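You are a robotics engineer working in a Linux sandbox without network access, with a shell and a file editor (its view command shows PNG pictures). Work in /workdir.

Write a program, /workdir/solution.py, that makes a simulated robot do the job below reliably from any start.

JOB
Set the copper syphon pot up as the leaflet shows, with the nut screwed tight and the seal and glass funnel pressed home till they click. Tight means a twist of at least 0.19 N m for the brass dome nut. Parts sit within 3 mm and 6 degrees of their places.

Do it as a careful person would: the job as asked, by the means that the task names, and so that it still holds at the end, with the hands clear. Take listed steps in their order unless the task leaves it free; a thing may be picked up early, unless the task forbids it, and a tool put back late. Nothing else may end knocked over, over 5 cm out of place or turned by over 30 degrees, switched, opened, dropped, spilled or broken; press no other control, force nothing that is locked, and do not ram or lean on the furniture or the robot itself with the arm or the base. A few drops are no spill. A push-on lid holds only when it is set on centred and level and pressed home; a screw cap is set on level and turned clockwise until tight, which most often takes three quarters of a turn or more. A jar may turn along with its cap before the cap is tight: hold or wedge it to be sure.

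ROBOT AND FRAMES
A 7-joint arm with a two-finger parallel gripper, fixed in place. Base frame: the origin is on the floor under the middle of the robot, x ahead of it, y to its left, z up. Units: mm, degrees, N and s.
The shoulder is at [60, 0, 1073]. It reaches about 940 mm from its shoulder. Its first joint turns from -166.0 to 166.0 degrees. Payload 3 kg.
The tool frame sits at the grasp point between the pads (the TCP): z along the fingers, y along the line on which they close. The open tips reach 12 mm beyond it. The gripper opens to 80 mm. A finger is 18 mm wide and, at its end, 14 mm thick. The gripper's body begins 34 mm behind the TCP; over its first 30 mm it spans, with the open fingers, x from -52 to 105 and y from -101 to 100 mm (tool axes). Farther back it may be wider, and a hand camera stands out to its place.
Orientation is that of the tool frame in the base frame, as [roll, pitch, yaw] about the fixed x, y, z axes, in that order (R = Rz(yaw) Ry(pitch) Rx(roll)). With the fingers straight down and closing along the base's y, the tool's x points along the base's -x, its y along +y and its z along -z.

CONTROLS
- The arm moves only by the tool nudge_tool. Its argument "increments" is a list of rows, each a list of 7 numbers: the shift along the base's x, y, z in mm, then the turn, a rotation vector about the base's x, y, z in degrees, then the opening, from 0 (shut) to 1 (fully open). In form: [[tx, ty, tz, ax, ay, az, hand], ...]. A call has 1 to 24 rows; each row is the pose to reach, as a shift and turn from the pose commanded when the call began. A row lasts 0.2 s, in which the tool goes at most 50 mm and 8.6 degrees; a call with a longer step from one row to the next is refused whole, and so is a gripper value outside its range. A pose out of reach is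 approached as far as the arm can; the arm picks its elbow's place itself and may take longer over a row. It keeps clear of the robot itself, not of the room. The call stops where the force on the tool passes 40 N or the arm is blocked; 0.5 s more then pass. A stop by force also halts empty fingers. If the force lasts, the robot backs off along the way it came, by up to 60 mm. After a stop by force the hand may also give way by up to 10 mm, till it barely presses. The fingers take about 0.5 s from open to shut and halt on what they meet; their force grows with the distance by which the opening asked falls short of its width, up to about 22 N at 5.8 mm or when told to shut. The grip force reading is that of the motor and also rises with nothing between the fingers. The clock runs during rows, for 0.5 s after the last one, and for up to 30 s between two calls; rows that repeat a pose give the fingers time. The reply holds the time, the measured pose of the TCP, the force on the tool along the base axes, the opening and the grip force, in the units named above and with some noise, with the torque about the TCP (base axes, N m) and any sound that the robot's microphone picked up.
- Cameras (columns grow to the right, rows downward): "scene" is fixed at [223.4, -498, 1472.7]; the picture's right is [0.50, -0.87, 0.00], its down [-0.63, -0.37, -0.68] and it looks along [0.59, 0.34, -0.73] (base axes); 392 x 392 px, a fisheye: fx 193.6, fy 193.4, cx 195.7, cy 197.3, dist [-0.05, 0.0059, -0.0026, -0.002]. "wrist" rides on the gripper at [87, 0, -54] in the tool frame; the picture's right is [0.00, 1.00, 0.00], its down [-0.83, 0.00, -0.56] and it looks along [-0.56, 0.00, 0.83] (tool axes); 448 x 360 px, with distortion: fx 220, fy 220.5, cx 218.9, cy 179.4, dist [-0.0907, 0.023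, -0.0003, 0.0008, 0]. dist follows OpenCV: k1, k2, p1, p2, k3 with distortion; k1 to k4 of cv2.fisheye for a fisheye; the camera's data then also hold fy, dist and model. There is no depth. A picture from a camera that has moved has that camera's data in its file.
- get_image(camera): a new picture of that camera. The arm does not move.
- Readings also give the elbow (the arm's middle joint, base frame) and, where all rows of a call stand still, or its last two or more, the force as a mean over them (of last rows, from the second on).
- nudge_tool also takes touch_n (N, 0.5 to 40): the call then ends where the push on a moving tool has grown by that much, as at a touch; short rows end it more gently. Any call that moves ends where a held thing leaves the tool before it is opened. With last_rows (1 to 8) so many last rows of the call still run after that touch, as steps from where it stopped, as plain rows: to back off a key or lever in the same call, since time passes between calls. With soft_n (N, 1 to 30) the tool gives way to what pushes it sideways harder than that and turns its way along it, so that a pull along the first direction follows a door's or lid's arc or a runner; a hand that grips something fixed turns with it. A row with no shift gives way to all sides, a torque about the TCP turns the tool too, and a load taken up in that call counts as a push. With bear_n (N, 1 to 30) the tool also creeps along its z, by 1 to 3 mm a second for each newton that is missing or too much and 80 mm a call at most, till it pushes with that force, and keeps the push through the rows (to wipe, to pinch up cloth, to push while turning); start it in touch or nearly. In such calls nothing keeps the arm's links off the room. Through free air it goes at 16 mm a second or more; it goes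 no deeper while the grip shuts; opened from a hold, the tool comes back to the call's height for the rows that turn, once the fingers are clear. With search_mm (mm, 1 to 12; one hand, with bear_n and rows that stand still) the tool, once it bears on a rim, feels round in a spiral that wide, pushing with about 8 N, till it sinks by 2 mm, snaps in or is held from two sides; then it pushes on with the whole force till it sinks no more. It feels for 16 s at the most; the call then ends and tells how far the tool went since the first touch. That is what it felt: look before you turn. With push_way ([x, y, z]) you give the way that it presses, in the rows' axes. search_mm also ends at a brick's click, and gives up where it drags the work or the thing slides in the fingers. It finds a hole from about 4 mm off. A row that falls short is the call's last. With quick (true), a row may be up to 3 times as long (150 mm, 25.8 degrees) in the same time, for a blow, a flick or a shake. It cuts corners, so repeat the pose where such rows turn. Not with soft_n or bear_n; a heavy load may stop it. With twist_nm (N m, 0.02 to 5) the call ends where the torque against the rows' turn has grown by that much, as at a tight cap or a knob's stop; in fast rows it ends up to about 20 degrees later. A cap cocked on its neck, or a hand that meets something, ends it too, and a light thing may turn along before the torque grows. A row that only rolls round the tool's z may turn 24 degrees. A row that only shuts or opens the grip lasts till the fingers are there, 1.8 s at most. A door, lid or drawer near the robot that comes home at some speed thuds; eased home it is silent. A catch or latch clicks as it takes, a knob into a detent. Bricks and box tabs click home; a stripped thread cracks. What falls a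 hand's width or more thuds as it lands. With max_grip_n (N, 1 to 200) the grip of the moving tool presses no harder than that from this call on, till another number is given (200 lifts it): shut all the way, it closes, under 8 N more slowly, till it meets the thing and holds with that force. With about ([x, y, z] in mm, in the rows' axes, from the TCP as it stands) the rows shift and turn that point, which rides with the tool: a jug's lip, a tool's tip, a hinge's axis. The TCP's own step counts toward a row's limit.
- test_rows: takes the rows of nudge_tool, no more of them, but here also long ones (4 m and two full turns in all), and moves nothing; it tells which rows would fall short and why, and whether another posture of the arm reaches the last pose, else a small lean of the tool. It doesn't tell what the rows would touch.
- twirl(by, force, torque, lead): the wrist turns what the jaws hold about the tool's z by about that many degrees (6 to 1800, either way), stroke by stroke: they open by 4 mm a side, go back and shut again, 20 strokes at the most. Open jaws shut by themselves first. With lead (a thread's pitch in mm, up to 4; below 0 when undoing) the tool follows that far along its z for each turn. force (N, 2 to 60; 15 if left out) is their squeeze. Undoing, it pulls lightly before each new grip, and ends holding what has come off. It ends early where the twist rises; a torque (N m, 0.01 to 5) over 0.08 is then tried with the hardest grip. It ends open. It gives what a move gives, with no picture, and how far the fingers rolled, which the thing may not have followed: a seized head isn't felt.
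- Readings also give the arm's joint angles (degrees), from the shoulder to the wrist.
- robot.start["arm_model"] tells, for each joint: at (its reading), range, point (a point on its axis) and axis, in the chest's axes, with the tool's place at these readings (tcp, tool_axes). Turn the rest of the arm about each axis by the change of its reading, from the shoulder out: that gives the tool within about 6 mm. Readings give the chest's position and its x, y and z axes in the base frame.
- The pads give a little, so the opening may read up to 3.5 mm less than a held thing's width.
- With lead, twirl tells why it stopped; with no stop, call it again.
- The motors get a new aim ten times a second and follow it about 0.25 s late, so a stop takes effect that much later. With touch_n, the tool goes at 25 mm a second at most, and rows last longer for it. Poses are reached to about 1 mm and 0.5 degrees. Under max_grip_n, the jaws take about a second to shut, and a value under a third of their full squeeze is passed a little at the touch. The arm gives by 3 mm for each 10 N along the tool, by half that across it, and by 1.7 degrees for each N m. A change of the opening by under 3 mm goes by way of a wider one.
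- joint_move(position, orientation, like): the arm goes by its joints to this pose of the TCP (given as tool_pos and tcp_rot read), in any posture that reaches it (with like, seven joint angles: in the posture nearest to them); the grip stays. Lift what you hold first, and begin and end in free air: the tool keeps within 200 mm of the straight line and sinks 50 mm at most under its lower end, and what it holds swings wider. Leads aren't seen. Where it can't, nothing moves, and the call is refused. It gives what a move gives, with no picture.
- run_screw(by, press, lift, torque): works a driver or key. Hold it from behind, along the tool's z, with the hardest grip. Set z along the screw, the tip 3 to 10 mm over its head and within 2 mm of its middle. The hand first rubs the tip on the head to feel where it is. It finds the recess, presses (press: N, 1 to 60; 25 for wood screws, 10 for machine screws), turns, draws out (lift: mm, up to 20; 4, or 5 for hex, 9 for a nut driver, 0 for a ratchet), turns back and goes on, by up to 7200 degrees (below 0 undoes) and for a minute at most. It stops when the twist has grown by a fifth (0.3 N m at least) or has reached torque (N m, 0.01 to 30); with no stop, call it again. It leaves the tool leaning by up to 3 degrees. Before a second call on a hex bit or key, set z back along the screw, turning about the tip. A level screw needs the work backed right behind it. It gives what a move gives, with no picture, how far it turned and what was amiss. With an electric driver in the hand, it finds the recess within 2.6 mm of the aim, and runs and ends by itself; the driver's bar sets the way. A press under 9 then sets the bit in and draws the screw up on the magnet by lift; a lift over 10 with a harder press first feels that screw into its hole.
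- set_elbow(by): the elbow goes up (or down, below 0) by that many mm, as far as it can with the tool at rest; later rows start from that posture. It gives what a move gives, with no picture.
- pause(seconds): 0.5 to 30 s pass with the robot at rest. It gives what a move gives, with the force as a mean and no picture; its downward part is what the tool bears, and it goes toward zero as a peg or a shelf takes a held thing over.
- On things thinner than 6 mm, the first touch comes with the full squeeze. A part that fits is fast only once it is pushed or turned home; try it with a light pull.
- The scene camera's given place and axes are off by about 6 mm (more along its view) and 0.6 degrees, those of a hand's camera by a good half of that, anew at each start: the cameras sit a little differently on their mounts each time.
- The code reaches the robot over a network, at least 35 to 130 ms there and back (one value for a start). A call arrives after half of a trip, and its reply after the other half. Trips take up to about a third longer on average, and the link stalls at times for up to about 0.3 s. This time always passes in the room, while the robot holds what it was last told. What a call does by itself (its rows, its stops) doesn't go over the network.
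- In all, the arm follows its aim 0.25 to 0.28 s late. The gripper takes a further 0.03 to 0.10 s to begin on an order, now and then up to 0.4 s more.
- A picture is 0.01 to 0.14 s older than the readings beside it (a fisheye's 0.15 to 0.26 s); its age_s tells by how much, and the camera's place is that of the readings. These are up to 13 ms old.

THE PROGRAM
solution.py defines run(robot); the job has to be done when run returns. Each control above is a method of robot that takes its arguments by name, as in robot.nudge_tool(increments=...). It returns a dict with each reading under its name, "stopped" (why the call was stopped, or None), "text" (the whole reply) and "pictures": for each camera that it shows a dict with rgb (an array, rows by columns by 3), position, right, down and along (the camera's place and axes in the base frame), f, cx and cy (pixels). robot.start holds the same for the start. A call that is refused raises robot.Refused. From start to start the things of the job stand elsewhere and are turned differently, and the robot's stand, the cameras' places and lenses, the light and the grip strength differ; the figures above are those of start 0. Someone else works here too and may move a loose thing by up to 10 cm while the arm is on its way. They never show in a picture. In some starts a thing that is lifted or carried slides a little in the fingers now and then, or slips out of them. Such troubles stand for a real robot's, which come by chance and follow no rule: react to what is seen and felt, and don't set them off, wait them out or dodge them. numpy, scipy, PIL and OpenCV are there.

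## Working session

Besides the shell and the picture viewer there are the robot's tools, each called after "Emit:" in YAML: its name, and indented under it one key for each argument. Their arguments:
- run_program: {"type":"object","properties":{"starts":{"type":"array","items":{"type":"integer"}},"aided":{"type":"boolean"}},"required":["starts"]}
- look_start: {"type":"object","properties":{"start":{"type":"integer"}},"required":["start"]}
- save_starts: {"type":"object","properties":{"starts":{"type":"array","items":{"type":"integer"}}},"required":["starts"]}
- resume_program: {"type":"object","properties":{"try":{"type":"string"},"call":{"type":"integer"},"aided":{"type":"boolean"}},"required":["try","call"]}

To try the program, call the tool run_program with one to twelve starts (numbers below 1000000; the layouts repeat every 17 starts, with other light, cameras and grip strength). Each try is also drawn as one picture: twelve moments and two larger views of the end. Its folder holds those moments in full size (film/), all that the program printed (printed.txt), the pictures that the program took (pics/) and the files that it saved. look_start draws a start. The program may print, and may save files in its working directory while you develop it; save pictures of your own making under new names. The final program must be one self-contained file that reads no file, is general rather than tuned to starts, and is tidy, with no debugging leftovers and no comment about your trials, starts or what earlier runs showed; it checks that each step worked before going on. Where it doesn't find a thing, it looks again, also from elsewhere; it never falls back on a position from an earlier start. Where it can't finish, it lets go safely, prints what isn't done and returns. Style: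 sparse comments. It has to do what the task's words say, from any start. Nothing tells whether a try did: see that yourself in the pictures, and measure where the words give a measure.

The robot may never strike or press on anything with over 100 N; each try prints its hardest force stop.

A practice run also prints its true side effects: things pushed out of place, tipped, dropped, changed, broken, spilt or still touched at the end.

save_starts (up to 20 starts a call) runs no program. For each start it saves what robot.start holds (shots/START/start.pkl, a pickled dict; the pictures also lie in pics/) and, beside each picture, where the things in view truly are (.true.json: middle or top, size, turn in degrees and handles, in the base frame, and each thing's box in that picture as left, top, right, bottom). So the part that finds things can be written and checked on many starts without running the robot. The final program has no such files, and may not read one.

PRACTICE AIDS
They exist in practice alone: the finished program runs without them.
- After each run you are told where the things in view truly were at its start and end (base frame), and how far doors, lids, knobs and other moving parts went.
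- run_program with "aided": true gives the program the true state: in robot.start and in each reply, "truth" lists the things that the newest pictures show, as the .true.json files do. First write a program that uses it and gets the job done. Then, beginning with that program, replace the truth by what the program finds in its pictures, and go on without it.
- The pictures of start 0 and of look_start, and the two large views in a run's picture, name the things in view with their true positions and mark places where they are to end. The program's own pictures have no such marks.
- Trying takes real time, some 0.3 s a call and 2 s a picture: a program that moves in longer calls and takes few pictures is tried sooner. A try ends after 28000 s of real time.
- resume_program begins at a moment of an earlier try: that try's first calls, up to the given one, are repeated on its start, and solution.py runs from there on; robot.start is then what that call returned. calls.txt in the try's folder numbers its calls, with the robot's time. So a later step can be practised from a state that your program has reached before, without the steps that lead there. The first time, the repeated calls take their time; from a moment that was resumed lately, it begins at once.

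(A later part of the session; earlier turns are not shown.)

```bash
cd /workdir; cat src/80_run.py
```

```text
# ---------------------------------------------------------------- the job

TIGHT, PITCH = 0.19, 1.25  # the nut: N m, and mm a turn
PRESSED = ("seal", "funnel")
PEGGED = ("filter", "stirrer")  # Drawn askew, they would lift the board.
GENTLY = (2, 0.7)  # N and mm a row: a hard touch on the funnel would lever it out of its seal
SHORT = 5  # mm; from there the funnel creeps home, as a knock would unseat the seal


class Job(Planner):
    def __init__(self, robot):
        super().__init__(robot)
        self.done, self.way_out = [], []
        self.grip = self.origin = self.lost_at = None

    def pick(self, step):
        arm, name = self.arm, step.name
        for _ in range(5):
            _, self.grip, stops = self.plan(step)
            if stops is None:
                raise Trouble("there is no room to take hold")
            arm.opening, before = self.grip.wide, self.places[name]
            self.travel(*stops)
            if not self.check(name, [arm.look()]):
                self.seek(name)
            elif apart(before, self.places[name])[0] < 4:
                break
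        else:
            raise Trouble("it does not stay in its place")
        grip = self.grip
        ready, grasp, *away = self.pick_stops(step, grip, facing(stops[1]))
        arm.settle(ready)
        self.way_out = [ready]
        if arm.feel(backed(grasp, 3), 4, 5):
            raise Trouble("the open hand met something")
        arm.settle(grasp)
        if grip.play:  # The first squeeze turns a flat part square to the pads.
            arm.grip(0)
            arm.grip(grip.wide)
        arm.grip(0)
        if abs(arm.width - grip.width + 0.7) > 3:
            raise Trouble("the fingers did not close on it")
        self.origin = self.as_gripped(step, grip, grasp)
        self.hold = inv(arm.tool) @ self.origin
        self.hold[1, 3] = (inv(grasp) @ self.origin)[1, 3]
        self.held, arm.holding = name, True
        del self.places[name]
        view = arm.look()
        self.hold = inv(view.tool) @ self.fit_level(name, view.tool @ self.hold, [view], 0.7, 1)[0]
        if name in PEGGED and arm.feel(raised(grasp, 20), 2, 3):
            arm.go(grasp)
            self.set_free(self.origin)
            self.way_out = [ready]
            raise Trouble("it jams in the board")
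        self.way_out = []
        arm.go(*away, step=12)

    def set_down(self, step):
        arm = self.arm
        if step.name in RACKS:
            self.insert(RACKS[step.name])
            self.let_go(arm.tool @ self.hold)
            self.seek(step.name)
            return
        stops = self.plan_set_down(step, self.grip, self.origin, self.hold)[1]
        if stops is None:
            raise Trouble("there is no room to stand it up")
        self.travel(*stops)
        arm.settle(raised(stops[1], 18), 1)
        self.way_out = stops[:1]
        arm.feel(raised(stops[1], -1), 2.5)
        self.let_go(arm.tool @ self.hold)
        if not self.inspect(step.name, self.places[step.name]):
            self.seek(step.name)

    def fetch(self, step):
        """Gets the part into the hand; if it has fallen over or is hemmed in, it is first stood up in the open."""
        for _ in range(5):
            if not self.held:
                self.pick(step)
            if self.grip in step.grips:
                return
            self.set_down(step)
        raise Trouble("it will not stand up")

    def measure_hold(self, view):
        """Follows a part that has slid or swung between the pads; the stirrer, seen edge-on, would mislead."""
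        if self.held == "stirrer":
            return
        T = view.tool @ self.hold
        options = dict(R=turn(z=facing(view.tool)), pivot=apply(inv(self.hold), (0, 0, self.grip.back)))
        share = self.fit(self.held, T, [view], (0.1, 0.1, 0.1), (0.1, 0.1, 0.1), reaches=(1.5, 1.5), **options)[1]
        for shift, turns in (((0.05, 0.15, 3), (0, 0, 0)), ((0.3, 0.3, 3), (0.7, 4, 1))):
            fits = [self.fit(self.held, raised(T, -slide), [view], shift, turns, reaches=(6, 4, 3, 2, 1.5), **options)
                    for slide in (0, 4, 8)]
            best, best_share = max(fits, key=lambda option: option[1])
            if best_share > max(1.13 * share + 0.02, 0.25):
                self.hold, share = inv(view.tool) @ best, best_share

    def carry_along(self, before):
        """The stand is loose on the table, and what is built on it goes along."""
        for name in self.done:
            self.places[name] = self.places["stand"] @ inv(before) @ self.places[name]

    def follow(self, name, view):
        """Measures a part of the pot anew, and tells how well it shows."""
        before = self.places[name]
        after, share = self.fit_level(name, before, [view], 1, 0.7, reaches=(5, 3, 2, 1.5))
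        if share > SURE:
            self.places[name] = after
            if name == "stand":
                self.carry_along(before)
        return share

    def line_up(self, step, spin):
        view = self.arm.look()
        self.measure_hold(view)
        if max(self.follow(name, view) for name in dict.fromkeys(("stand", step.onto))) < 0.2:
            raise Trouble("the stand is not where it was")
        return self.place_stops(step, self.hold, spin)[:-1]

    def shortfall(self, step):
        """How far the held part is above its seat."""
        return (self.arm.tool @ self.hold)[2, 3] - self.seat(step)[2, 3]

    def insert(self, step):
        arm = self.arm
        stops = self.plan_place(step, self.grip, self.hold)[1]
        if stops is None:
            raise Trouble("there is no room to set it in")
        spin = heading((inv(self.seat(step)) @ stops[-2] @ self.hold)[:3, 0])
        self.travel(*stops)
        *above, home = self.line_up(step, spin)
        self.way_out = above[::-1]
        mouth = min(step.rise, step.entry + 7)
        if len(above) > 1 or step.rise - mouth > 15:
            arm.settle(above[0], 0.8)
            if arm.feel(above[-1], 4, 5) or arm.feel(raised(home, mouth), 3, 5):
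                raise Trouble("it met something on the way in")
            home = self.line_up(step, spin)[-1]
        arm.settle(raised(home, mouth))
        arm.feel(raised(home, SHORT if step.name in PRESSED else -8), *(GENTLY if step.onto == "funnel" else (3, 2)))
        self.reach_depth(step)

    def place(self, step):
        self.insert(step)
        if step.name == "nut":
            self.screw(step)
        if step.name in PRESSED or step.onto == "funnel":
            self.click_home(step)
        if step.name in ("globe", "seal"):
            self.centre()
        self.release(step)

    def reach_depth(self, step):
        arm, depth = self.arm, step.depth
        if self.shortfall(step) > depth - 1:
            self.measure_hold(arm.look())
        if step.onto == "funnel":
            above = raised(arm.tool, 3)
            for shift in ((-1.5, 0, 0), (1.5, 0, 0), (0, 1.5, 0), (0, -1.5, 0), (-3, 0, 0), (3, 0, 0)):
                if self.shortfall(step) > depth:
                    arm.go(raised(arm.tool, 3), step=2)
                    arm.settle(shifted(above, turn(z=facing(above)) @ shift))
                    arm.feel(raised(arm.tool, -self.shortfall(step) - 5), *GENTLY)
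        else:
            stuck, end = self.shortfall(step), SHORT if step.name in PRESSED else -5
            if stuck > depth - 0.7:
                arm.bear(3)
            if depth < self.shortfall(step) < stuck - 5:
                arm.feel(raised(arm.tool, end - self.shortfall(step)), 3)
            if self.shortfall(step) > depth:
                arm.bear(6, search_mm=3)
            if self.shortfall(step) > depth:
                arm.feel(raised(arm.tool, end - self.shortfall(step)), 3)
        if self.shortfall(step) > depth + step.slack:
            raise Trouble("it does not go in")

    def centre(self):
        """The globe has some play in the fork, and belongs over the hearth."""
        arm = self.arm
        arm.ease()
        miss = (self.places["stand"] @ pose((*HEARTH, 0)) - arm.tool @ self.hold)[:3, 3] * [1, 1, 0]
        arm.nudge([shifted(arm.tool, unit(miss) * min(0.55 * norm(miss), 1.8))] * 2)

    def click_home(self, step):
        """Presses till the seal and the funnel have clicked, giving way to what holds the part askew."""
        arm, wanted = self.arm, len({*PRESSED} & {*self.done, step.name})
        for force in (4, 4, 4, 5, 5, 5, 7, 7, 10, 13):
            if arm.clicks >= wanted:
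                return
            if arm.feel(raised(arm.tool, -9), force, 0.4) and arm.clicks < wanted:
                arm.weigh()
                twist = np.array(arm.reply["moment"]) * [1, 1, 0]
                foot = (arm.tool @ self.hold)[:3, 3] + UP * {"seal": 11, "funnel": 98}.get(self.held, 0)
                move = np.r_[np.clip(arm.force[:2] / 3, -0.5, 0.5), 0, np.clip(8 * twist, -0.8, 0.8)]
                arm.nudge([raised(moved(arm.tool, move, foot), 1)] * 2)
        if arm.clicks < wanted and arm.popped:
            self.let_go(self.seat(step))
            raise Failure("the seal has come loose")
        if arm.clicks < wanted:
            raise Trouble("it does not click home")

    def screw(self, step):
        arm = self.arm
        arm.bear(5)
        arm.roll(-np.clip(arm.chain.range[6, 1] - 20 - arm.joints[6], 0, 120), 8, bear_n=6)
        arm.ease()
        self.set_free(self.seat(step))
        self.tighten(step)

    def tighten(self, step):
        arm, seated, twist = self.arm, apply(self.seat(step), self.grip.point), 0
        for _ in range(4):
            arm.call("twirl", by=1000, force=20, torque=0.22, lead=PITCH)
            arm.opening = self.grip.wide
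            if arm.stopped:
                break
            arm.settle(pose((*seated[:2], max(arm.tool[2, 3], seated[2] + 2)), arm.tool[:3, :3]))
        before = self.places["stand"]
        for _ in range(4):
            self.clasp(step)
            for _ in range(3):  # The jaws open in mid-turn: a hand that stops shut springs back and loosens the nut.
                if apart(before, self.places["stand"])[1] < 3:
                    arm.roll(-100, 5, opening=self.grip.wide)
                    self.clasp(step)
            for _ in range(10):
                arm.roll(-3, 2)
                twist = max(twist, arm.reply["moment"][2])
                if twist > TIGHT + 0.015:
                    return
        if twist < 0.7 * TIGHT:
            raise Trouble("it does not get tight")
        if twist < TIGHT:
            print(f"nut: the pads slip on it at {twist:.2f} N m, so no more could be measured")

    def clasp(self, step):
        """Takes the nut dead centre; off centre, the hand would crank the stand round."""
        arm = self.arm
        if arm.opening < self.grip.wide:
            arm.grip(self.grip.wide)
        R = aim(facing(arm.tool) + arm.joints[6] + 30)
        arm.go(pose(apply(self.seat(step), self.grip.point), R))
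        if self.follow("stand", arm.look()) < SURE:
            raise Trouble("the stand is not where it was")
        arm.settle(pose(apply(self.seat(step), self.grip.point), R), 0.7)
        arm.grip(0)
        if abs(arm.width - self.grip.width) > 3.5:
            raise Trouble("it is not on the post")
        if norm(arm.force[:2]) > 1.5:
            arm.nudge([shifted(arm.tool, arm.force * [0.4, 0.4, 0])] * 2)

    def set_free(self, place):
        self.places[self.held], self.held, self.way_out, self.arm.holding = place, None, [], False

    def let_go(self, place):
        arm = self.arm
        arm.ease()
        if self.held:
            self.set_free(place)
        arm.grip(min(80, self.grip.width + 8))
        arm.go(backed(arm.tool, 55), step=15)

    def sits(self, step, views):
        resting = self.seat(step) @ step.droop
        place = self.settle_on(step.name, [resting], views, 1.5)
        good = place is not None and apart(place, resting)[0] < 3 and apart(place, resting)[1] < 6
        self.places[step.name] = place if good else resting
        return good

    def release(self, step):
        self.let_go(self.seat(step) @ step.droop)
        view = self.arm.look()
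        self.follow("stand", view)
        if step.name == "nut":  # It has pulled the fork arm level, and turned it within its play.
            fits = [self.fit("fork arm", self.places["stand"] @ pose((*POST, 190), turn(z=spin)), [view],
                             (0.3, 0.3, 0), (0, 0, 2), pivot=np.zeros(3)) for spin in (-2.5, 0, 2.5)]
            self.places["fork arm"] = max(fits, key=lambda fit: fit[1])[0]
        if not self.sits(step, [view]) and step.name not in ("nut", *PRESSED):
            self.lost_at = self.seat(step)
            raise Trouble("it does not sit in its place")

    def put_back(self, step):
        arm, home = self.arm, self.origin @ inv(self.hold)
        lifted = raised(home, self.lift(step, self.origin))
        self.travel(*[backed(lifted, 70)] * self.grip.level, lifted, home, backed(home, 55))
        arm.go(lifted, step=12)
        arm.settle(lifted)
        arm.feel(raised(home, -8), 3)
        self.let_go(self.origin)

    def back_out(self):
        arm, way = self.arm, self.way_out
        if self.held and not arm.holding:
            self.lost_at = arm.tool @ self.hold
            self.set_free(self.origin)
        if self.grip and not self.held:
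            arm.grip(max(arm.opening, self.grip.wide))
        self.way_out = []
        if way:
            arm.go(*way, step=12)

    def regroup(self, step, afresh):
        """Gets clear and looks again; tells whether the part turns out to be in its place."""
        name = step.name
        self.back_out()
        if self.held and afresh:
            self.put_back(step)
        before = self.places["stand"]
        self.seek("stand")
        self.carry_along(before)
        if self.held:
            return False
        seat, last = self.seat(step), self.places[name] if self.lost_at is None else self.lost_at
        if norm((last - seat)[:2, 3]) < 30:
            views = self.seek(name, seat[:3, 3], [seat @ step.droop, raised(seat, 7)])
        else:
            views = self.seek(name, last[:3, 3])
        self.lost_at = None
        if apart(self.places[name], seat)[0] > 12:
            return False
        if name == "nut":
            self.places[name] = seat
            *stops, _ = self.pick_stops(step, self.grip, heading(seat[:2, 3]))
            self.travel(*stops)
            self.arm.go(raised(stops[1], 5), step=12)
            self.tighten(step)
            self.release(step)
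            return True
        if name in PRESSED:
            return self.arm.clicks > PRESSED.index(name)
        return self.places[name][2, 3] < seat[2, 3] + 5 and self.sits(step, views)

    def do(self, step):
        for attempt in range(6):
            try:
                if not (attempt and self.regroup(step, afresh=attempt == 3)):
                    self.fetch(step)
                    self.place(step)
                self.done.append(step.name)
                return
            except (Trouble, Slipped) as trouble:
                print(f"{step.name}: {trouble}")
        raise Failure(f"the {step.name} would not go in its place")

    def withdraw(self):
        """Leaves nothing in the hand, and the hand clear of the work."""
        arm = self.arm
        self.back_out()
        if self.held:
            self.put_back(STEPS[len(self.done)])
        for T in self.bench.perches(arm.tool, arm.joints, self.load()):
            way = self.bench.route(arm.tool, arm.joints, [T], self.load())
            if way:
                return arm.go(*way)


def run(robot):
    job = Job(robot)
    try:
        job.survey()
        for step in STEPS:
            job.do(step)
        print("The syphon pot is set up.")
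    except Exception as failure:
        print(f"Stopped: {failure}. Not done: {', '.join(step.name for step in STEPS[len(job.done):])}.")
    for _ in range(3):
        try:
            return job.withdraw()
        except Failure as failure:
            print(f"Withdrawing: {failure}")
```

```bash
cd /workdir; cat src/10_geometry.py src/20_parts.py
```

```text
"""Assembles the copper syphon pot in the order of its leaflet.

Parts are found by matching the edges of their shapes to hand-camera pictures.
Poses are 4 x 4 matrices in the base frame; units are mm, degrees and N.
"""
import copy
import functools
import itertools

import cv2
import numpy as np
from scipy.optimize import least_squares
from scipy.spatial.transform import Rotation

UP = np.array([0.0, 0.0, 1.0])


# ---------------------------------------------------------------- geometry

def norm(v):
    return np.linalg.norm(v, axis=-1)


def unit(v):
    v = np.asarray(v, float)
    return v / np.maximum(norm(v), 1e-9)[..., None]


def turn(x=0.0, y=0.0, z=0.0):
    return Rotation.from_rotvec([x, y, z], degrees=True).as_matrix()


def rotvec(R):
    return Rotation.from_matrix(R).as_rotvec(degrees=True)


def pose(p=(0, 0, 0), R=None):
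    T = np.eye(4)
    T[:3, 3] = p
    if R is not None:
        T[:3, :3] = R
    return T


def inv(T):
    return pose(-T[:3, :3].T @ T[:3, 3], T[:3, :3].T)


def apply(T, points):
    return np.asarray(points, float) @ T[:3, :3].T + T[:3, 3]


def shifted(T, d):
    return pose(T[:3, 3] + d, T[:3, :3])


def raised(T, height):
    return shifted(T, UP * height)


def blend(A, B, s):
    R = turn(*(s * rotvec(B[:3, :3] @ A[:3, :3].T))) @ A[:3, :3]
    return pose(A[:3, 3] + s * (B[:3, 3] - A[:3, 3]), R)


def apart(A, B):
    return norm(A[:3, 3] - B[:3, 3]), norm(rotvec(A[:3, :3] @ B[:3, :3].T))


def heading(v):
    return np.degrees(np.arctan2(v[1], v[0]))


def tipping(T):
    """The rotation vector that takes the upright to the pose's z axis."""
    return unit(np.cross(UP, T[:3, 2])) * tilt(T)


def wrap(angle, period=360.0):
    return (angle + period / 2) % period - period / 2


def tilt(T):
    return np.degrees(np.arccos(np.clip(T[2, 2], -1, 1)))


def arc(x, y, r, start, end, n):
    a = np.radians(np.linspace(start, end, n))
    return list(zip(x + r * np.cos(a), y + r * np.sin(a)))


def rounded(x, y, r):
    corners = ((x - r, y - r), (r - x, y - r), (r - x, r - y), (x - r, r - y))
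    return [p for k, c in enumerate(corners) for p in arc(*c, r, 90 * k, 90 * k + 90, 6)]


def square(x, y, half):
    return [(x - half, y - half), (x + half, y - half), (x + half, y + half), (x - half, y + half)]


def subdivide(lengths, step):
    """Evenly spaced samples on several stretches: the stretch of each and the fraction along it."""
    count = np.maximum(1, np.round(np.asarray(lengths) / step).astype(int))
    index = np.repeat(np.arange(len(count)), count)
    return index, (np.arange(len(index)) - (np.cumsum(count) - count)[index] + 0.5) / count[index]


class Outline:
    """Closed plane loops, with the material on their left, and their signed distance."""
    RES = 4

    def __init__(self, loops):
        loops = [np.array(loop, float) for loop in loops]
        self.a = np.vstack(loops)
        self.d = np.vstack([np.roll(loop, -1, 0) - loop for loop in loops])
        self.n = unit(self.d[:, ::-1] * [1, -1])
        self.n_before = np.vstack([unit((loop - np.roll(loop, 1, 0))[:, ::-1] * [1, -1]) for loop in loops])
        self.crease = (self.n * self.n_before).sum(1) < 0.8
        self.lo, self.hi = self.a.min(0) - 12, self.a.max(0) + 12
        solid = np.zeros((np.ceil((self.hi - self.lo) * self.RES).astype(int) + 2)[::-1], np.uint8)
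        cv2.fillPoly(solid, [np.round((loop - self.lo) * self.RES * 16).astype(np.int32) for loop in loops], 1, shift=4)
        outside, inside = (cv2.distanceTransform(m, cv2.DIST_L2, 5) for m in (1 - solid, solid))
        self.table = (outside - np.maximum(inside - 1, 0)) / self.RES

    def distance(self, a, b):
        ca, cb = np.clip(a, self.lo[0], self.hi[0]), np.clip(b, self.lo[1], self.hi[1])
        d = self.table[((cb - self.lo[1]) * self.RES + 0.5).astype(int), ((ca - self.lo[0]) * self.RES + 0.5).astype(int)]
        return d + 0.8 * np.hypot(a - ca, b - cb)


class Lathe:
    """A solid of revolution about an upright axis, from its (radius, height) section."""

    def __init__(self, section, at=(0, 0), glass=False):
        self.at, self.glass = np.array([*at, 0.0]), glass
        self.outline = Outline([section])
        mirrored = [(-r, z) for r, z in section[-2:0:-1]] if section[0][0] == 0 else []
        self.section = Outline([list(section) + mirrored])
        r, z = self.outline.a.T
        self.box = self.at + [[-r.max(), -r.max(), z.min()], [r.max(), r.max(), z.max()]]

    def distance(self, P):
        return self.section.distance(np.hypot(P[:, 0] - self.at[0], P[:, 1] - self.at[1]), P[:, 2])

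    def place(self, rz, angle):
        return self.at + np.c_[rz[:, 0] * np.cos(angle), rz[:, 0] * np.sin(angle), rz[:, 1]]

    def skin(self, step):
        o = self.outline
        k, s = subdivide(norm(o.d), step)
        rz = np.vstack([o.a[k] + s[:, None] * o.d[k], o.a])
        k, s = subdivide(2 * np.pi * rz[:, 0], step)
        return self.place(rz[k], 2 * np.pi * s)

    def edges(self, eye, step):
        o, e = self.outline, eye - self.at
        reach, bearing = np.hypot(e[0], e[1]) + 1e-6, np.arctan2(e[1], e[0])
        k, s = subdivide(2 * np.pi * o.a[:, 0], step)
        angle = 2 * np.pi * s
        sight = np.c_[reach * np.cos(angle - bearing), np.full(len(k), e[2])] - o.a[k]
        front, before = (sight * o.n[k]).sum(1) > 0, (sight * o.n_before[k]).sum(1) > 0
        keep = ((front != before) | (o.crease[k] & front)) & (o.a[k, 0] > 0)
        angle = angle[keep]
        points = [self.place(o.a[k[keep]], angle)]
        tangents = [np.c_[-np.sin(angle), np.cos(angle), 0 * angle]]
        k, s = subdivide(norm(o.d), step)
        rz = o.a[k] + s[:, None] * o.d[k]
        cosine = (rz[:, 0] - o.n[k, 1] * (e[2] - rz[:, 1]) / (o.n[k, 0] + 1e-9)) / reach
        keep = (abs(cosine) < 1) & (o.n[k, 0] > 0)
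        for side in (1, -1):
            angle = bearing + side * np.arccos(cosine[keep])
            points.append(self.place(rz[keep], angle))
            tangents.append(self.place(unit(o.d[k[keep]]), angle) - self.at)
        return np.vstack(points), np.vstack(tangents)


class Prism:
    """Plane loops drawn out from one height to another."""
    glass = False

    def __init__(self, loops, low, high, axes=(0, 1, 2)):
        self.outline, self.low, self.high = Outline(loops), low, high
        self.frame = np.eye(3)[list(axes)]
        self.box = np.c_[[self.outline.a.min(0), self.outline.a.max(0)], [low, high]] @ self.frame

    def distance(self, P):
        a, b, c = (P @ self.frame.T).T
        flat, high = self.outline.distance(a, b), np.maximum(self.low - c, c - self.high)
        return np.hypot(np.maximum(flat, 0), np.maximum(high, 0)) + np.minimum(np.maximum(flat, high), 0)

    def skin(self, step):
        o = self.outline
        k, s = subdivide(norm(o.d), step)
        rim = np.vstack([o.a[k] + s[:, None] * o.d[k], o.a])
        grid = np.mgrid[o.lo[0]:o.hi[0]:step, o.lo[1]:o.hi[1]:step].reshape(2, -1).T
        face = grid[o.distance(*grid.T) < 0]
        levels = np.linspace(self.low, self.high, int((self.high - self.low) / step) + 2)
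        layers = [(rim, z) for z in levels] + [(face, self.low), (face, self.high)]
        return np.vstack([np.c_[p, np.full(len(p), z)] for p, z in layers]) @ self.frame

    def edges(self, eye, step):
        o, e = self.outline, self.frame @ eye
        k, s = subdivide(norm(o.d), step)
        rim, along = o.a[k] + s[:, None] * o.d[k], np.c_[unit(o.d[k]), 0 * s]
        facing = ((e[:2] - rim) * o.n[k]).sum(1) > 0
        points, tangents = [], []
        for z, open_face in ((self.low, e[2] < self.low), (self.high, e[2] > self.high)):
            keep = facing | open_face
            points.append(np.c_[rim[keep], np.full(keep.sum(), z)])
            tangents.append(along[keep])
        front, before = ((e[:2] - o.a) * o.n).sum(1) > 0, ((e[:2] - o.a) * o.n_before).sum(1) > 0
        corners = o.a[(front != before) | (o.crease & front)]
        k, s = subdivide(np.full(len(corners), self.high - self.low), step)
        points.append(np.c_[corners[k], self.low + s * (self.high - self.low)])
        tangents.append(np.tile(UP, (len(k), 1)))
        return np.vstack(points) @ self.frame, np.vstack(tangents) @ self.frame


class Shape:
    """A rigid body made of lathes and prisms, with its origin at the middle of its foot.

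    Fallen, it rests on its core, at one of its rolls, and is taken up between the two heights of its waist.
    """

    def __init__(self, *solids, core=None, waist=None, rolls=(0,)):
        self.solids, self.rolls = solids, rolls
        self.hull = np.vstack([s.skin(4) for s in ([core] if core else solids)])
        widest = self.hull[norm(self.hull[:, :2]) > norm(self.hull[:, :2]).max() - 0.3, 2]
        self.waist = waist or (widest.min(), widest.max())
        corners = np.vstack([s.box for s in solids])
        self.lo, self.hi = corners.min(0), corners.max(0)
        self.middle, self.radius = (self.lo + self.hi) / 2, norm(self.hi - self.lo) / 2
        self.round = all(isinstance(s, Lathe) for s in solids)
        skin = np.vstack([s.skin(7) for s in solids])
        self.skin = skin[self.distance(skin) > -1]

    def distance(self, P, opaque=False):
        d = np.full(len(P), 1e3)
        for solid in self.solids:
            if not (opaque and solid.glass):
                d = np.minimum(d, solid.distance(P))
        return d

    @functools.lru_cache(None)
    def lying(self, slant, yaw, roll=0):
        """The pose in which it rests on the level z = 0, tipped toward yaw, with its middle over the origin."""
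        R = turn(z=yaw) @ turn(y=slant) @ turn(z=roll)
        return pose((*-(R @ self.middle)[:2], -(self.hull @ R[2]).min() if slant else 0), R)

    def hides(self, P, eye, margin):
        """Which points are behind this body, as seen from the eye."""
        way, far = unit(eye - P), norm(eye - P)
        slabs = (np.array([self.lo - 2, self.hi + 2])[:, None] - P) / (way + 1e-9)
        t, end = np.maximum(slabs.min(0).max(1), 1.0), np.minimum(slabs.max(0).min(1), far)
        hidden, live = np.zeros(len(P), bool), np.flatnonzero(t < end)
        while len(live):
            d = self.distance(P[live] + t[live, None] * way[live], opaque=True)
            hidden[live[d < margin]] = True
            t[live] += np.maximum(d, 1.5)
            live = live[(d >= margin) & (t[live] < end[live])]
        return hidden

    def edges(self, eye, step):
        P, D = (np.vstack(part) for part in zip(*(s.edges(eye, step) for s in self.solids)))
        keep = ~self.hides(P, eye, -0.3)
        return P[keep], D[keep]


# ---------------------------------------------------------------- the parts

TABLE_HEIGHT = 750.0
POST, HEARTH, TUBE, CRADLE = (-58, 0), (18, 0), (68, 36), (-40, 20)
PLINTH, BOARD_TOP = 18.0, 20.0
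LEVELS = np.array([0, PLINTH, BOARD_TOP])
FORK_OUTLINE = (arc(0, 0, 13.8, 40, 320, 15) + arc(76, 0, 32.8, 195.8, 318, 12) + [(93, -21)]
                + arc(76, 0, 23.8, -62, -298, 20) + [(93, 21)] + arc(76, 0, 32.8, 42, 164.2, 12))
PADDLE = [(-4.5, 84), (4.5, 84), (11, 104), (11, 132), (8, 138.5), (3, 140), (-3, 140), (-8, 138.5), (-11, 132), (-11, 104)]
POST_SOLID = Lathe([(0, 18), (15.5, 18), (15.5, 21), (10, 26), (8.2, 44), (11.6, 75), (12.4, 105), (12, 134), (8.1, 168),
                    (8.1, 187), (12.8, 187), (12.8, 190), (0, 190)], POST)
CRADLE_SOLID = Lathe([(8, 20), (13.5, 20), (13.5, 120), (8, 120)], CRADLE)

SHAPES = {
    "stand": Shape(
        Prism([rounded(87.5, 57.3, 23), arc(*HEARTH, 29.6, 360, 10, 36)], 4, PLINTH),
        Lathe([(0, 4), (31, 4), (31, 13), (0, 13)], HEARTH),
        POST_SOLID,
        Prism([square(*POST, 6)], 190, 198.5),
        Lathe([(0, 198), (3.9, 198), (3.9, 208), (2.9, 209.2), (0, 209.2)], POST),
        Lathe([(7, 18), (9.3, 18), (9.3, 60), (7, 60)], TUBE)),
    "board": Shape(Prism([rounded(115, 56, 8)], 0, BOARD_TOP), CRADLE_SOLID),
    "burner": Shape(Lathe([(0, 0), (26.8, 0), (28, 1.2), (28, 24), (24.4, 24), (24.4, 29), (23.4, 31.4), (18.2, 33.8),
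                           (13.2, 34.6), (13.2, 38.2), (8.6, 38.2), (7.5, 36.5), (7.5, 18), (0, 18)])),
    "wick holder": Shape(Lathe([(0, 0), (6.5, 0), (6.5, 14), (11, 14), (11, 24.1), (5.4, 24.1), (5.4, 33.7), (3.7, 33.7),
                                (3.7, 38.5), (0, 38.5)])),
    "snuffer": Shape(Lathe([(0, 19), (7.4, 19), (7.4, 0), (9.9, 0), (9.9, 18), (8.8, 20.2), (6.7, 22), (3, 22.8), (0, 23)])),
    "windscreen": Shape(Lathe([(25.4, 0), (28.1, 0), (28.1, 54), (25.4, 54)])),
    "fork arm": Shape(Prism([FORK_OUTLINE, square(0, 0, 6.5)[::-1]], 0, 8.9)),
    "nut": Shape(Lathe([(0, 12), (4.8, 12), (4.8, 0), (10.7, 0), (13, 2.4), (13, 14.5), (12.1, 16.9), (9.3, 20.2), (4.6, 21.9),
                        (0, 22)]), core=Lathe([(0, 0), (9, 0), (9, 12), (13, 12), (13, 17), (9, 22), (0, 22)])),
    "globe": Shape(
        Lathe([(0, 0)] + arc(0, 39, 39.8, -75, 62, 14) + [(18.3, 93), (0, 93)], glass=True),
        Lathe([(16.8, 93.5), (22.2, 93.5), (22.2, 100.5), (27.8, 100.5), (27.8, 112), (16.8, 112)]), waist=(100.5, 112)),
    "seal": Shape(Lathe([(7.6, 0), (13.7, 0), (16, 11), (20.7, 11), (20.7, 20.1), (9.6, 20.1), (7.6, 17.8)])),
    "funnel": Shape(
        Lathe([(0, 0), (6.7, 0), (6.7, 98), (0, 98)], glass=True),
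        Lathe([(0, 98), (12.8, 98), (12.8, 107), (0, 107)]),
        Lathe([(7, 107), (12, 107), (22, 110), (30, 116), (34, 124), (35.9, 135), (35.9, 209.3), (34, 209.3), (33.6, 134),
               (32, 125), (27.5, 118.5), (21, 113), (7, 109)], glass=True),
        Lathe(np.add(rounded(1.3, 1.65, 0.9), (35, 209.3)))),
    "filter": Shape(Lathe([(0, 0), (3, 0), (3, 16.5), (18.7, 16.5), (18.7, 19), (2.4, 21), (2.4, 81.3), (6.7, 81.3), (6.7, 93),
                           (5.2, 95), (0, 95)]), waist=(81.3, 93)),
    "lid": Shape(Lathe([(0, 0), (31, 0), (31, 7.3), (37.4, 7.3), (37.4, 9.8), (25.2, 13.1), (10, 15), (4.8, 16), (4.8, 17.6),
                        (8.3, 17.6), (8.3, 27.3), (0, 27.3)])),
    "stirrer": Shape(Lathe([(0, 0), (5, 0), (5, 85), (0, 85)]), Prism([PADDLE], -2, 2, axes=(0, 2, 1)),
                     waist=(108, 132), rolls=(0, 90)),
}
ON_BOARD = {"wick holder": (-14, -34, 6), "globe": (60, -12, 12), "funnel": (*CRADLE, 22), "filter": (-92, -28, 5),
            "stirrer": (14, 36, 3)}
RACKED = {"filter": (*CRADLE, 103.5), "stirrer": (*CRADLE, 25)}
ON_TABLE = ["windscreen", "burner", "lid", "fork arm", "seal", "nut", "snuffer"]
# The slants at which a loose part can lie, each with the greatest slant from which it settles there.
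RESTS = {"windscreen": {0: 32, 90: 180}, "burner": {0: 45, 90: 100, 146: 150, 180: 180}, "lid": {0: 75, 149: 152, 180: 180},
         "fork arm": {0: 180}, "seal": {0: 33, 58: 75, 90: 100, 180: 180}, "nut": {0: 30, 72: 82, 90: 102, 180: 180},
         "snuffer": {0: 24, 90: 104, 180: 180}, "wick holder": {0: 18, 72: 80, 90: 105, 117: 180},
         "globe": {0: 25, 100: 180}, "filter": {46: 60, 86: 90, 99: 180}, "stirrer": {88: 180}}
LEANS = {name: range(18, min(180, max(rests) + 27), 18) for name, rests in RESTS.items()}  # against something else
LEANS["fork arm"] = (-18, -9, 9, 18)
COPPER = (0.53, -0.56)  # logarithms of red and of blue over green
TINTS = {"burner": COPPER, "lid": COPPER, "fork arm": COPPER, "windscreen": (0.3, -0.3), "seal": (0.85, -0.25),
         "nut": (0.29, -0.8), "snuffer": (0.11, -0.11)}
```

```bash
cd /workdir; cat src/30_vision.py src/65_scout.py
```

```text
# ---------------------------------------------------------------- vision

FINGER = [(0, 12), (0, -6), (6, -8), (12, -20), (0, -26), (0, -36), (26, -36), (26, -23), (14, -4), (14, 12)]


def sample(image, uv):
    flat = uv.reshape(-1, 2).astype(np.float32)
    rows = -(-len(flat) // 4096)
    grid = np.zeros((rows * 4096, 2), np.float32) if rows > 1 else np.zeros((max(1, len(flat)), 2), np.float32)
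    grid[:len(flat)] = flat
    values = cv2.remap(image, grid.reshape(max(rows, 1), -1, 2), None, cv2.INTER_LINEAR)
    return values.reshape(len(grid), -1)[:len(flat)].reshape(*uv.shape[:-1], -1 if len(flat) else 3)


class View:
    """One hand-camera picture with its edge fields and the pose it was taken from."""

    def __init__(self, picture, tool, width, mount):
        self.rgb, self.tool, self.width = np.asarray(picture["rgb"]), tool, width
        self.focal = np.array([picture["f"], picture.get("fy", picture["f"])])
        self.centre = np.array([picture["cx"], picture["cy"]])
        self.dist = np.array(picture["dist"], float)
        self.image = cv2.GaussianBlur(self.rgb.astype(np.float32), (0, 0), 0.6)
        gx, gy = (cv2.Scharr(self.image, -1, *d, scale=1 / 32) for d in ((1, 0), (0, 1)))
        tensor = 0
        for weights in ((0.58, 0.58, 0.58), (1.4, -1.4, 0), (0.6, 0.6, -1.2)):
            x, y = gx @ np.float32(weights), gy @ np.float32(weights)
            tensor = tensor + np.dstack([x * x - y * y, 2 * x * y, x * x + y * y])
        self.floor = (2.5 + 0.045 * cv2.GaussianBlur(self.image.mean(2), (0, 0), 6)) ** 2
        self.tensor = tensor / self.floor[..., None]
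        self.remount(mount)

    def remount(self, mount):
        self.camera = self.tool @ mount
        self.eye = self.camera[:3, 3]
        self.free = np.ones(self.rgb.shape[:2], np.uint8)
        for side, k in itertools.product((1, -1), ((0, 1, 2, 8, 9), (2, 3, 7, 8), (3, 4, 5, 6, 7))):
            corners = [(x, side * (self.width / 2 + FINGER[i][0]), FINGER[i][1]) for i in k for x in (-10, 10)]
            cv2.fillConvexPoly(self.free, cv2.convexHull(self.project(apply(self.tool, corners)).round().astype(np.int32)), 0)
        self.free[int(self.project(apply(self.tool, [(20, -50, -36)]))[0, 1]):] = 0
        self.free = cv2.erode(self.free, np.ones((5, 5), np.uint8), borderValue=0)
        field = self.tensor[..., :2] / (self.tensor[..., 2:] + 1)
        self.field = np.dstack([field, np.ones_like(self.floor)]) * self.free[..., None]

    def without(self, things):
        """The same view with the edges of these known things blanked."""
        view, keep = copy.copy(self), np.ones(self.rgb.shape[:2], np.uint8)
        for shape, place in things:
            for uv in self.project(self.outline(shape, place)[0]).round().astype(int).tolist():
                cv2.circle(keep, uv, 2, 0, -1)
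        view.tensor, view.field = self.tensor * keep[..., None], self.field * np.dstack([keep, keep, np.ones_like(keep)])
        return view

    def project(self, points):
        c = (points - self.eye) @ self.camera[:3, :3]
        depth = np.maximum(c[..., 2], 1e-3)
        x, y = np.clip(c[..., 0] / depth, -3, 3), np.clip(c[..., 1] / depth, -3, 3)
        k1, k2, p1, p2 = self.dist[:4]
        r2 = x * x + y * y
        gain = 1 + r2 * (k1 + r2 * k2)
        u = x * gain + 2 * p1 * x * y + p2 * (r2 + 2 * x * x)
        v = y * gain + 2 * p2 * x * y + p1 * (r2 + 2 * y * y)
        return np.stack([u, v], -1) * self.focal + self.centre

    def rays(self, uv):
        """Unit rays in the camera's own axes."""
        K = np.array([[self.focal[0], 0, self.centre[0]], [0, self.focal[1], self.centre[1]], [0, 0, 1]])
        flat = cv2.undistortPointsIter(np.array(uv, float).reshape(-1, 1, 2), K, self.dist, None, None, (3, 30, 1e-9))
        return unit(np.c_[flat[:, 0], np.ones(len(flat))])

    def sees(self, points):
        return sample(self.field, self.project(points))[..., 2] > 0.99

    def outline(self, shape, T, others=(), spacing=2.5):
        """The body's unhidden edge points, with their normals in the picture."""
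        step = max(0.8, spacing * norm(apply(T, shape.middle) - self.eye) / self.focal[0])
        P, D = shape.edges(apply(inv(T), self.eye), step)
        P, D = apply(T, P), D @ T[:3, :3].T
        for other, place in others:
            back = inv(place)
            keep = ~other.hides(apply(back, P), apply(back, self.eye), 0.3)
            P, D = P[keep], D[keep]
        return self.with_normals(P, D)

    def with_normals(self, P, D):
        along = self.project(P + 0.1 * D) - self.project(P)
        keep = norm(along) > 0.025 * self.focal[0] / norm(P - self.eye)
        return P[keep], unit(along[keep])[:, ::-1] * [1, -1]

    def nearest_edges(self, P, normals, reach):
        """For each point, the offset in pixels to the picture's edge along its normal, and a weight."""
        steps = np.arange(-reach - 0.5, reach + 0.6, 0.5)
        t = sample(self.tensor, self.project(P)[:, None] + steps[:, None] * normals[:, None])
        x, y = normals.T[:, :, None]
        aligned = t[..., 0] * (x * x - y * y) + t[..., 1] * 2 * x * y
        power = np.sqrt(np.maximum(aligned + t[..., 2], 0) / 2)
        before, here, after = power[:, :-2], power[:, 1:-1], power[:, 2:]
        merit = (np.maximum(aligned, 0) / (t[..., 2] + 1))[:, 1:-1] * ((here >= before) & (here > after))
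        best = (merit * (1 + here) ** 0.3 * np.exp(-(steps[1:-1] / reach) ** 2)).argmax(1)
        at = np.arange(len(P)), best
        fine = 0.25 * (after[at] - before[at]) / np.maximum(2 * here[at] - before[at] - after[at], 1e-6)
        return steps[1:-1][best] + np.clip(fine, -0.25, 0.25), merit[at]


def freedom(shift, turns, R=np.eye(3)):
    """Columns are the moves (shift, turn) that a fit may make, each as large as its likely error."""
    spread = np.array([*shift, *turns], float)
    return (np.kron(np.eye(2), R) * spread)[:, spread > 0]


def moved(T, move, pivot):
    R = turn(*move[3:])
    return pose(pivot + move[:3] + R @ (T[:3, 3] - pivot), R @ T[:3, :3])


def slopes(view, P, normals, pivot):
    """How far each edge point moves along its normal for each mm and degree of the body's motion."""
    uv = view.project(P)
    g = np.stack([((view.project(P + 0.05 * e) - uv) * normals).sum(1) / 0.05 for e in np.eye(3)], 1)
    return np.c_[g, np.radians(np.cross(P - pivot, g))]


def refine(shape, T, views, moves, others=(), pivot=None, reaches=(3, 2.5, 2, 1.5, 1.5)):
    """Fits a pose to the edges; returns it with the share of the edges that match."""
    prior, pivot = T, shape.middle if pivot is None else pivot
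    for reach in reaches:
        centre, J, r, w, unseen = apply(T, pivot), [], [], [], 0
        for view in views:
            P, normals = view.outline(shape, T, others)
            keep = view.sees(P)
            unseen += (~keep).sum() / len(views)
            if keep.sum() > 4:
                offset, weight = view.nearest_edges(P[keep], normals[keep], reach)
                J.append(slopes(view, P[keep], normals[keep], centre) @ moves)
                r.append(offset)
                w.append(weight)
        if not J:
            return T, 0.0
        J, r, w = np.vstack(J), np.concatenate(r), np.concatenate(w)
        gone = np.linalg.pinv(moves) @ np.r_[centre - apply(prior, pivot), rotvec(T[:3, :3] @ prior[:3, :3].T)]
        x = np.zeros(len(gone))
        for scale in (reach, reach / 2, reach / 3, reach / 3):
            weight = 0.5 * w / (1 + ((r - J @ x) / scale) ** 2)
            x = np.linalg.solve((J.T * weight) @ J + np.eye(len(x)), (J.T * weight) @ r - gone)
        T = moved(T, moves @ x, centre)
    return T, (np.minimum(1, 2 * w) * np.exp(-(r - J @ x) ** 2)).sum() / (len(r) + 0.2 * unseen + 5)


def scan(shape, views, centre, reach, step, attitudes, vacant, count):
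    """The poses on a level grid at which the shape's edges agree best with the pictures."""
    block = np.r_[np.mgrid[-5:6, -5:6].reshape(2, -1), np.zeros((1, 121))].T * step
    n = max(0, int(np.ceil(reach / step / 11 - 0.5)))
    cells = centre + np.r_[np.mgrid[-n:n + 1, -n:n + 1].reshape(2, -1), np.zeros((1, (2 * n + 1) ** 2))].T * 11 * step
    cells = cells[norm(cells - centre) < reach + 7 * step]
    cells = cells[vacant((cells[:, None] + block).reshape(-1, 3)).reshape(len(cells), -1).any(1)]
    if not len(cells):
        return []
    (sums, counts), outlines = np.zeros((2, len(cells), len(attitudes), len(block))), {}
    for view in views:
        far = norm(centre - view.eye)
        field = cv2.GaussianBlur(view.field, (0, 0), 0.3 + 0.35 * step * view.focal[0] / far)
        for i in np.flatnonzero(view.sees(cells[:, None] + block).any(1)):
            for k, T in enumerate(attitudes):
                eye = apply(inv(T), view.eye - cells[i]) - shape.middle
                key = (*np.round(5 * unit(eye)), round(2 * np.log(norm(eye))))
                if key not in outlines:
                    P, D = shape.edges(shape.middle + unit(key[:3]) * np.exp(key[3] / 2), shape.radius / 12)
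                    some = np.linspace(0, len(P) - 1, min(len(P), 90)).astype(int)
                    outlines[key] = P[some], D[some]
                P, D = outlines[key]
                P, normals = view.with_normals(cells[i] + apply(T, P), D @ T[:3, :3].T)
                f, (x, y) = sample(field, view.project(P + block[:, None])), normals.T
                sums[i, k] += (f[..., 0] @ (x * x - y * y) + f[..., 1] @ (2 * x * y)) / max(len(P), 1)
                counts[i, k] += f[..., 2].sum(1) / max(len(P), 1)
    merit = sums / (counts + 0.25 * len(views))
    spots, spins, merit = (cells[:, None] + block).reshape(-1, 3), merit.argmax(1).ravel(), merit.max(1).ravel()
    merit[(norm(spots - centre) > reach + step) | ~vacant(spots)] = 0
    found = []
    while len(found) < count and merit.max() > 0:
        best = merit.argmax()
        found.append(shifted(attitudes[spins[best]], spots[best]))
        merit[norm(spots - spots[best]) < 2.5 * step] = 0
    return found


def evenness(shape, T, views):
    """How well the worst quarter of a long part's outline shows, against the whole; any straight edge matches one side."""
    sums, counts = np.zeros((2, 4))
    for view in views:
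        P, normals = view.outline(shape, T)
        keep = view.sees(P)
        if keep.sum() > 4:
            offset, weight = view.nearest_edges(P[keep], normals[keep], 1.5)
            d = P[keep] - apply(T, shape.middle)
            quarter = 2 * (d @ T[:3, 2] > 0) + (d @ np.cross(T[:3, 2], view.eye - T[:3, 3]) > 0)
            sums += np.bincount(quarter, np.minimum(1, 2 * weight) * np.exp(-offset ** 2), 4)
            counts += np.bincount(quarter, None, 4)
    shares = sums / (counts + 1)
    return shares.min() / max(shares.mean(), 1e-3)


def fade(miss, play, scale):
    return np.exp(-(max(0, abs(miss) - play) / scale) ** 2)


def tint(shape, T, views):
    points = apply(T, shape.middle + (shape.skin - shape.middle) * (0.7 if shape.round else 1))
    colours = np.vstack([sample(view.image, view.project(points))[view.sees(points)] for view in views]) + 4
    return np.median(np.log(colours[:, [0, 2]] / colours[:, [1]]), 0) if len(colours) else np.zeros(2)


# ---------------------------------------------------------------- finding things

BEARINGS = (45, 0, 90, -45, 135, -90)
# Hand places from the stand, in axes that point away from the robot, with the hand's yaw and lean.
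VANTAGES = [((-131, 160, 350), -45, -10), ((-25, 171, 370), -85, 0), ((-128, -118, 350), 45, 10),
            ((-36, 42, 370), 140, -15), ((-56, 20, 370), 190, 0)]
LOOKOUTS = [((-130, 0, 0), 0, 0), ((-60, 90, 0), -60, 0), ((-60, -90, 0), 60, 0), ((-40, 0, 40), 170, -10)]
SURE, CERTAIN = 0.33, 0.42  # shares of matching edges


class Scout:
    """Moves the hand about and keeps the map of the table up to date."""

    def __init__(self, robot):
        self.robot, self.arm = robot, Arm(robot)
        self.bench = Bench(self.arm.chain)
        self.places = self.bench.places
        self.held = self.hold = None
        self.homes = []

    def load(self):
        points = [HAND_SKIN, finger_points(max(self.arm.opening, self.arm.width))]
        return np.vstack(points + ([apply(self.hold, SHAPES[self.held].skin)] if self.held else []))

    def travel(self, *stops):
        """Brings the hand to the first stop, in a posture that can go on through the others."""
        arm, bench, load = self.arm, self.bench, self.load()
        way, step = bench.route(arm.tool, arm.joints, stops, load), 35 if self.held else 45
        for spare in (7, 0, 14, 3):  # A swing ends only near the posture asked for.
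            change = None if way else bench.change_posture(arm.tool, arm.joints, stops, load, spare)
            if change:
                arm.go(*change[0], step=step)
                arm.swing(change[1])
                way = bench.route(arm.tool, arm.joints, stops, load)
        if not way:
            raise Trouble("no clear way")
        arm.go(*way, step=step)

    def fit(self, name, T, views, shift, turns=(0, 0, 0), R=np.eye(3), **options):
        """The pose near T that suits the pictures best, and how well it does (0 to 1)."""
        shape, others = SHAPES[name], self.bench.things(name)
        if self.held not in (None, name):
            others.append((SHAPES[self.held], views[0].tool @ self.hold))
        turns = (*turns[:2], 0 if shape.round and abs(T[2, 2]) > 0.95 else turns[2])
        return refine(shape, T, views, freedom(shift, turns, R), others, **options)

    def fit_level(self, name, T, views, spread, spin, **options):
        """Fits a thing whose height is known. One level look tells too little about how far off it is."""
        sight = unit(apply(T, SHAPES[name].middle) - views[0].eye)
        depth = spread if len(views) > 1 or sight[2] < -0.45 else 0.1
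        axes = turn(z=heading(sight))
        offsets = (0, -2.5, 2.5) if name == "funnel" and depth > 2 else (0,)  # Its thin rim has near false matches.
        fits = [self.fit(name, shifted(T, d * axes[:, 0]), views, (depth, spread, 0), (0, 0, spin), axes, **options)
                for d in offsets]
        return max(fits, key=lambda fit: fit[1] - 0.01 * norm((fit[0] - T)[:3, 3]))

    def rank(self, name, starts, views, spread, off_tint=0.18):
        """Guesses at where a thing is, fitted to the pictures: (share, pose), the best first."""
        shape, fits = SHAPES[name], []
        for T in starts:
            first = np.clip(0.8 * spread * views[0].focal[0] / norm(T[:3, 3] - views[0].eye), 4, 12)
            T, share = self.fit_level(name, T, views, spread, 6, reaches=(first, first / 2, 2.5, 2, 1.5))
            if name in TINTS and len(starts) > 1:
                share *= fade(norm(tint(shape, T, views) - TINTS[name]), off_tint, 0.2)
            fits.append((share, T))
        return sorted(fits, key=lambda fit: -fit[0])

    def settle_on(self, name, starts, views, spread):
        return next((T for share, T in self.rank(name, starts, views, spread) if share > SURE), None)

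    def sightings(self, name, views, around, reach, count, slants=None, **options):
        """Searches the pictures for a thing upright on the table or, given slants, fallen anywhere."""
        shape, starts = SHAPES[name], []
        if name == "stirrer":  # Any straight edge looks like it.
            views = [view.without([(SHAPES[other], self.places[other]) for other in ("stand", "board")]) for view in views]
        fine = not shape.round or shape.hi[2] > 80
        step, vacant = np.clip(shape.radius / 7, min(3.5, reach / 10), 10), lambda spots: self.bench.vacant(name, spots)
        for level, slant, roll in itertools.product(LEVELS, slants, shape.rolls) if slants else [(0, 0, 0)]:
            def search(views, around, reach, step, yaws, count):
                centre = np.array([*around[:2], self.bench.table + level])
                return scan(shape, views, centre, reach, step, [shape.lying(slant, yaw, roll) for yaw in yaws], vacant, count)

            yaws = [0] if shape.round and slant % 180 == 0 else range(0, 360, 9 if fine else 20)
            if not fine:
                starts += search(views, around, reach, step, yaws, count)
                continue
            for T in search(views[:3], around, reach, step, yaws, count + 2):
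                yaw = heading(T[:3, :3] @ turn(z=-roll)[:, 1]) - 90
                starts += search(views, apply(T, shape.middle), 2 * step, step / 2.5, yaw + np.arange(-9, 10, 3), 1)
        return self.rank(name, starts, views, step / 2.5 if fine else step, **options)

    def spot(self, name, views, around, reach):
        for share, T in self.sightings(name, views, around, reach, 6):
            if share > SURE:
                self.places[name] = T
                return True
        return False

    def check(self, name, views, guesses=()):
        """Measures a thing anew where the map has it; tells whether it is still there."""
        place = self.settle_on(name, [self.places[name], *guesses], views, 3)
        if place is not None:
            self.places[name] = place
        return place is not None

    def tour(self, vantages, move):
        stand, views = self.places["stand"][:3, 3], []
        for offset, yaw, lean in vantages:
            move(pose(stand + turn(z=heading(stand)) @ offset, aim(heading(stand) + yaw, lean)))
            views.append(self.arm.look())
        return views

    def survey(self):
        arm, places = self.arm, self.places
        arm.go(raised(arm.tool, max(0, TABLE_HEIGHT + 400 - arm.tool[2, 3])))
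        for bearing in BEARINGS:
            arm.go(pose(turn(z=bearing) @ [565, 0, TABLE_HEIGHT + 450], aim(bearing)))
            views = [arm.look()]
            if self.spot("stand", views, turn(z=bearing) @ [700, 0, 0], 330):
                break
        else:
            raise Trouble("the stand is not found")
        views += self.tour(VANTAGES, arm.go)
        arm.mount = calibrate(views, arm.mount)
        places["stand"] = self.fit("stand", places["stand"], views, (8, 8, 10), (0, 0, 6), reaches=(6, 4, 3, 2, 1.5, 1.5))[0]
        if abs(places["stand"][2, 3] - TABLE_HEIGHT) > 2.5:
            self.bench.table = places["stand"][2, 3]
        places["stand"][2, 3] = self.bench.table
        for extra in (None, (40, 0, -30), (-70, 0, 30)):
            if extra:
                views = self.tour([(np.add(offset, extra) + 30 * UP, yaw + 20, lean) for offset, yaw, lean in VANTAGES], arm.go)
            self.take_stock(views)
            if len(places) == len(SHAPES):
                self.homes = [places[name][:3, 3] for name in ON_TABLE]
                return
        raise Trouble("not found: " + ", ".join(name for name in SHAPES if name not in places))

    def take_stock(self, views):
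        places, middle = self.places, self.places["stand"][:3, 3]
        if "board" not in places:
            self.spot("board", views, middle, 360)
        for name, offset in ON_BOARD.items():
            if name not in places and "board" in places:
                guess = places["board"] @ pose(offset)
                place = self.settle_on(name, [guess], views, 3)
                places[name] = guess if place is None else place
        for name in ON_TABLE:
            if name not in places:
                self.spot(name, views, middle, 380)

    def refresh(self, views, but):
        """Notes which of the other loose things in these pictures have been moved."""
        for name in ["board", *ON_TABLE]:
            before = self.places.get(name)
            if name == but or before is None or before[2, 3] > self.bench.table + 5:
                continue
            in_sight = sum(view.sees(apply(before, SHAPES[name].skin)).mean() for view in views) > 1.6
            if in_sight and not self.check(name, views) and self.spot(name, views, before[:3, 3], 110) and name == "board":
                for part, offset in ON_BOARD.items():
                    if part in self.places and apart(self.places[part], before @ pose(offset))[0] < 8:
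                        self.places[part] = self.places["board"] @ pose(offset)

    def peer(self, name, middle, views):
        """A close look at a part, from a side that these views lack."""
        options, load = [], self.load()
        for yaw, lean, back in itertools.product(range(0, 360, 20), (0, 20), (45, 85, 135, 200)):
            T = backed(pose(middle, aim(yaw, lean)), back + SHAPES[name].radius)
            ends = np.array([middle, (T @ self.arm.mount)[:3, 3]])
            if self.bench.gap(apply(T, load)) > 15 and self.arm.chain.stretch(T) < 700:
                hidden = any(shape.hides(apply(inv(place), ends[:1]), apply(inv(place), ends[1]), 4)[0]
                             for shape, place in self.bench.things(name))
                novelty = min([100, *(abs(wrap(yaw - facing(view.tool))) for view in views)])
                options.append((novelty + 150 * (not hidden) - 0.4 * back - 0.1 * abs(wrap(yaw - heading(middle))), [T]))
        stops = self.bench.best(options)[1]
        if stops is None:
            raise Trouble("it cannot be seen from near")
        self.travel(*stops)
        return self.arm.look()

    def judge(self, name, views, middle):
        """How a part lies near this point; it may lean on something, but a squat one does not hover."""
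        shape, off_tint = SHAPES[name], 0.55  # From near, polished metal mirrors the table.
        fits = self.sightings(name, views, middle, 22, 2, RESTS[name], off_tint=off_tint)
        for _, T in fits[:3] + self.sightings(name, views, middle, 22, 1, LEANS[name], off_tint=off_tint)[:3]:
            T, share = self.fit(name, T, views, (3, 3, 4), (10, 10, 10), reaches=(8, 6, 4, 3, 2, 1.5))
            foot = apply(T, shape.hull)[:, 2].min()
            level = min(self.bench.table + LEVELS, key=lambda level: abs(level - foot))
            if name in ON_TABLE:
                share *= fade(foot - level, 1, 2.5) * fade(norm(tint(shape, T, views) - TINTS[name]), off_tint, 0.2)
            if tilt(T) < 8:
                T = moved(T, np.r_[0, 0, 0, -tipping(T)], apply(T, shape.middle))
                T[2, 3] = level
            fits.append((share / 1.1 - 0.02, T))
        return sorted(fits, key=lambda fit: -fit[0])

    def inspect(self, name, T):
        """Looks closely where a part seems to be; tells whether it is there, and notes how it lies."""
        before, self.places[name] = self.places[name], T
        self.arm.opening = 80
        middle, views = apply(T, SHAPES[name].middle), []
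        while len(views) < 3:
            views.append(self.peer(name, middle, views))
            fits = self.judge(name, views, middle) if len(views) > 1 else []
            if fits and not any(other > 0.85 * fits[0][0] and T[:3, 2] @ fits[0][1][:3, 2] < 0.8 for other, T in fits):
                break
        found = bool(fits) and fits[0][0] > CERTAIN
        self.places[name] = fits[0][1] if found else before
        return found

    def berths(self, name):
        """The poses in which a part can stand in the board."""
        seats = [ON_BOARD[name], *([RACKED[name]] if name in RACKED else [])] if name in ON_BOARD else []
        spins = [0] if SHAPES[name].round else range(0, 180, 15)
        return [self.places["board"] @ pose(seat, turn(z=spin)) for seat in seats for spin in spins]

    def seek(self, name, around=None, guesses=()):
        """Finds a thing that has left its place: at one of the guesses, else round about a point."""
        around, views, tried = self.places[name][:3, 3] if around is None else around, [], []
        height = max(self.bench.table + 330, around[2] + SHAPES[name].hi[2] + 130 if guesses else 0)
        for offset, yaw, lean in LOOKOUTS:
            T = pose(turn(z=heading(around)) @ offset + (*around[:2], height), aim(heading(around) + yaw, lean))
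            try:
                self.travel(shifted(T, 150 * T[:3, 1]) if self.held else T)  # It looks past what it holds.
            except Trouble:
                continue
            views.append(self.arm.look())
            if len(views) < 2:
                continue
            self.refresh(views, name)
            place = self.settle_on(name, [*guesses, *self.berths(name)] + [self.places[name]] * (name not in RESTS), views, 3)
            if place is not None:
                self.places[name] = place
                return views
            if name not in RESTS:
                if self.spot(name, views, around, 80 * len(views)):
                    return views
                continue
            for slants, reach in [(RESTS[name], 80 * len(views))] + [(LEANS[name], 150)] * (len(views) == 3):
                for share, T in self.sightings(name, views, around, reach, 4, slants)[:6]:
                    middle = apply(T, SHAPES[name].middle)
                    if share > 0.8 * SURE and all(norm(middle - other) > 18 for other in tried):
                        tried.append(middle)
                        if self.inspect(name, T):
                            return views
        raise Trouble("it is not found")
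```

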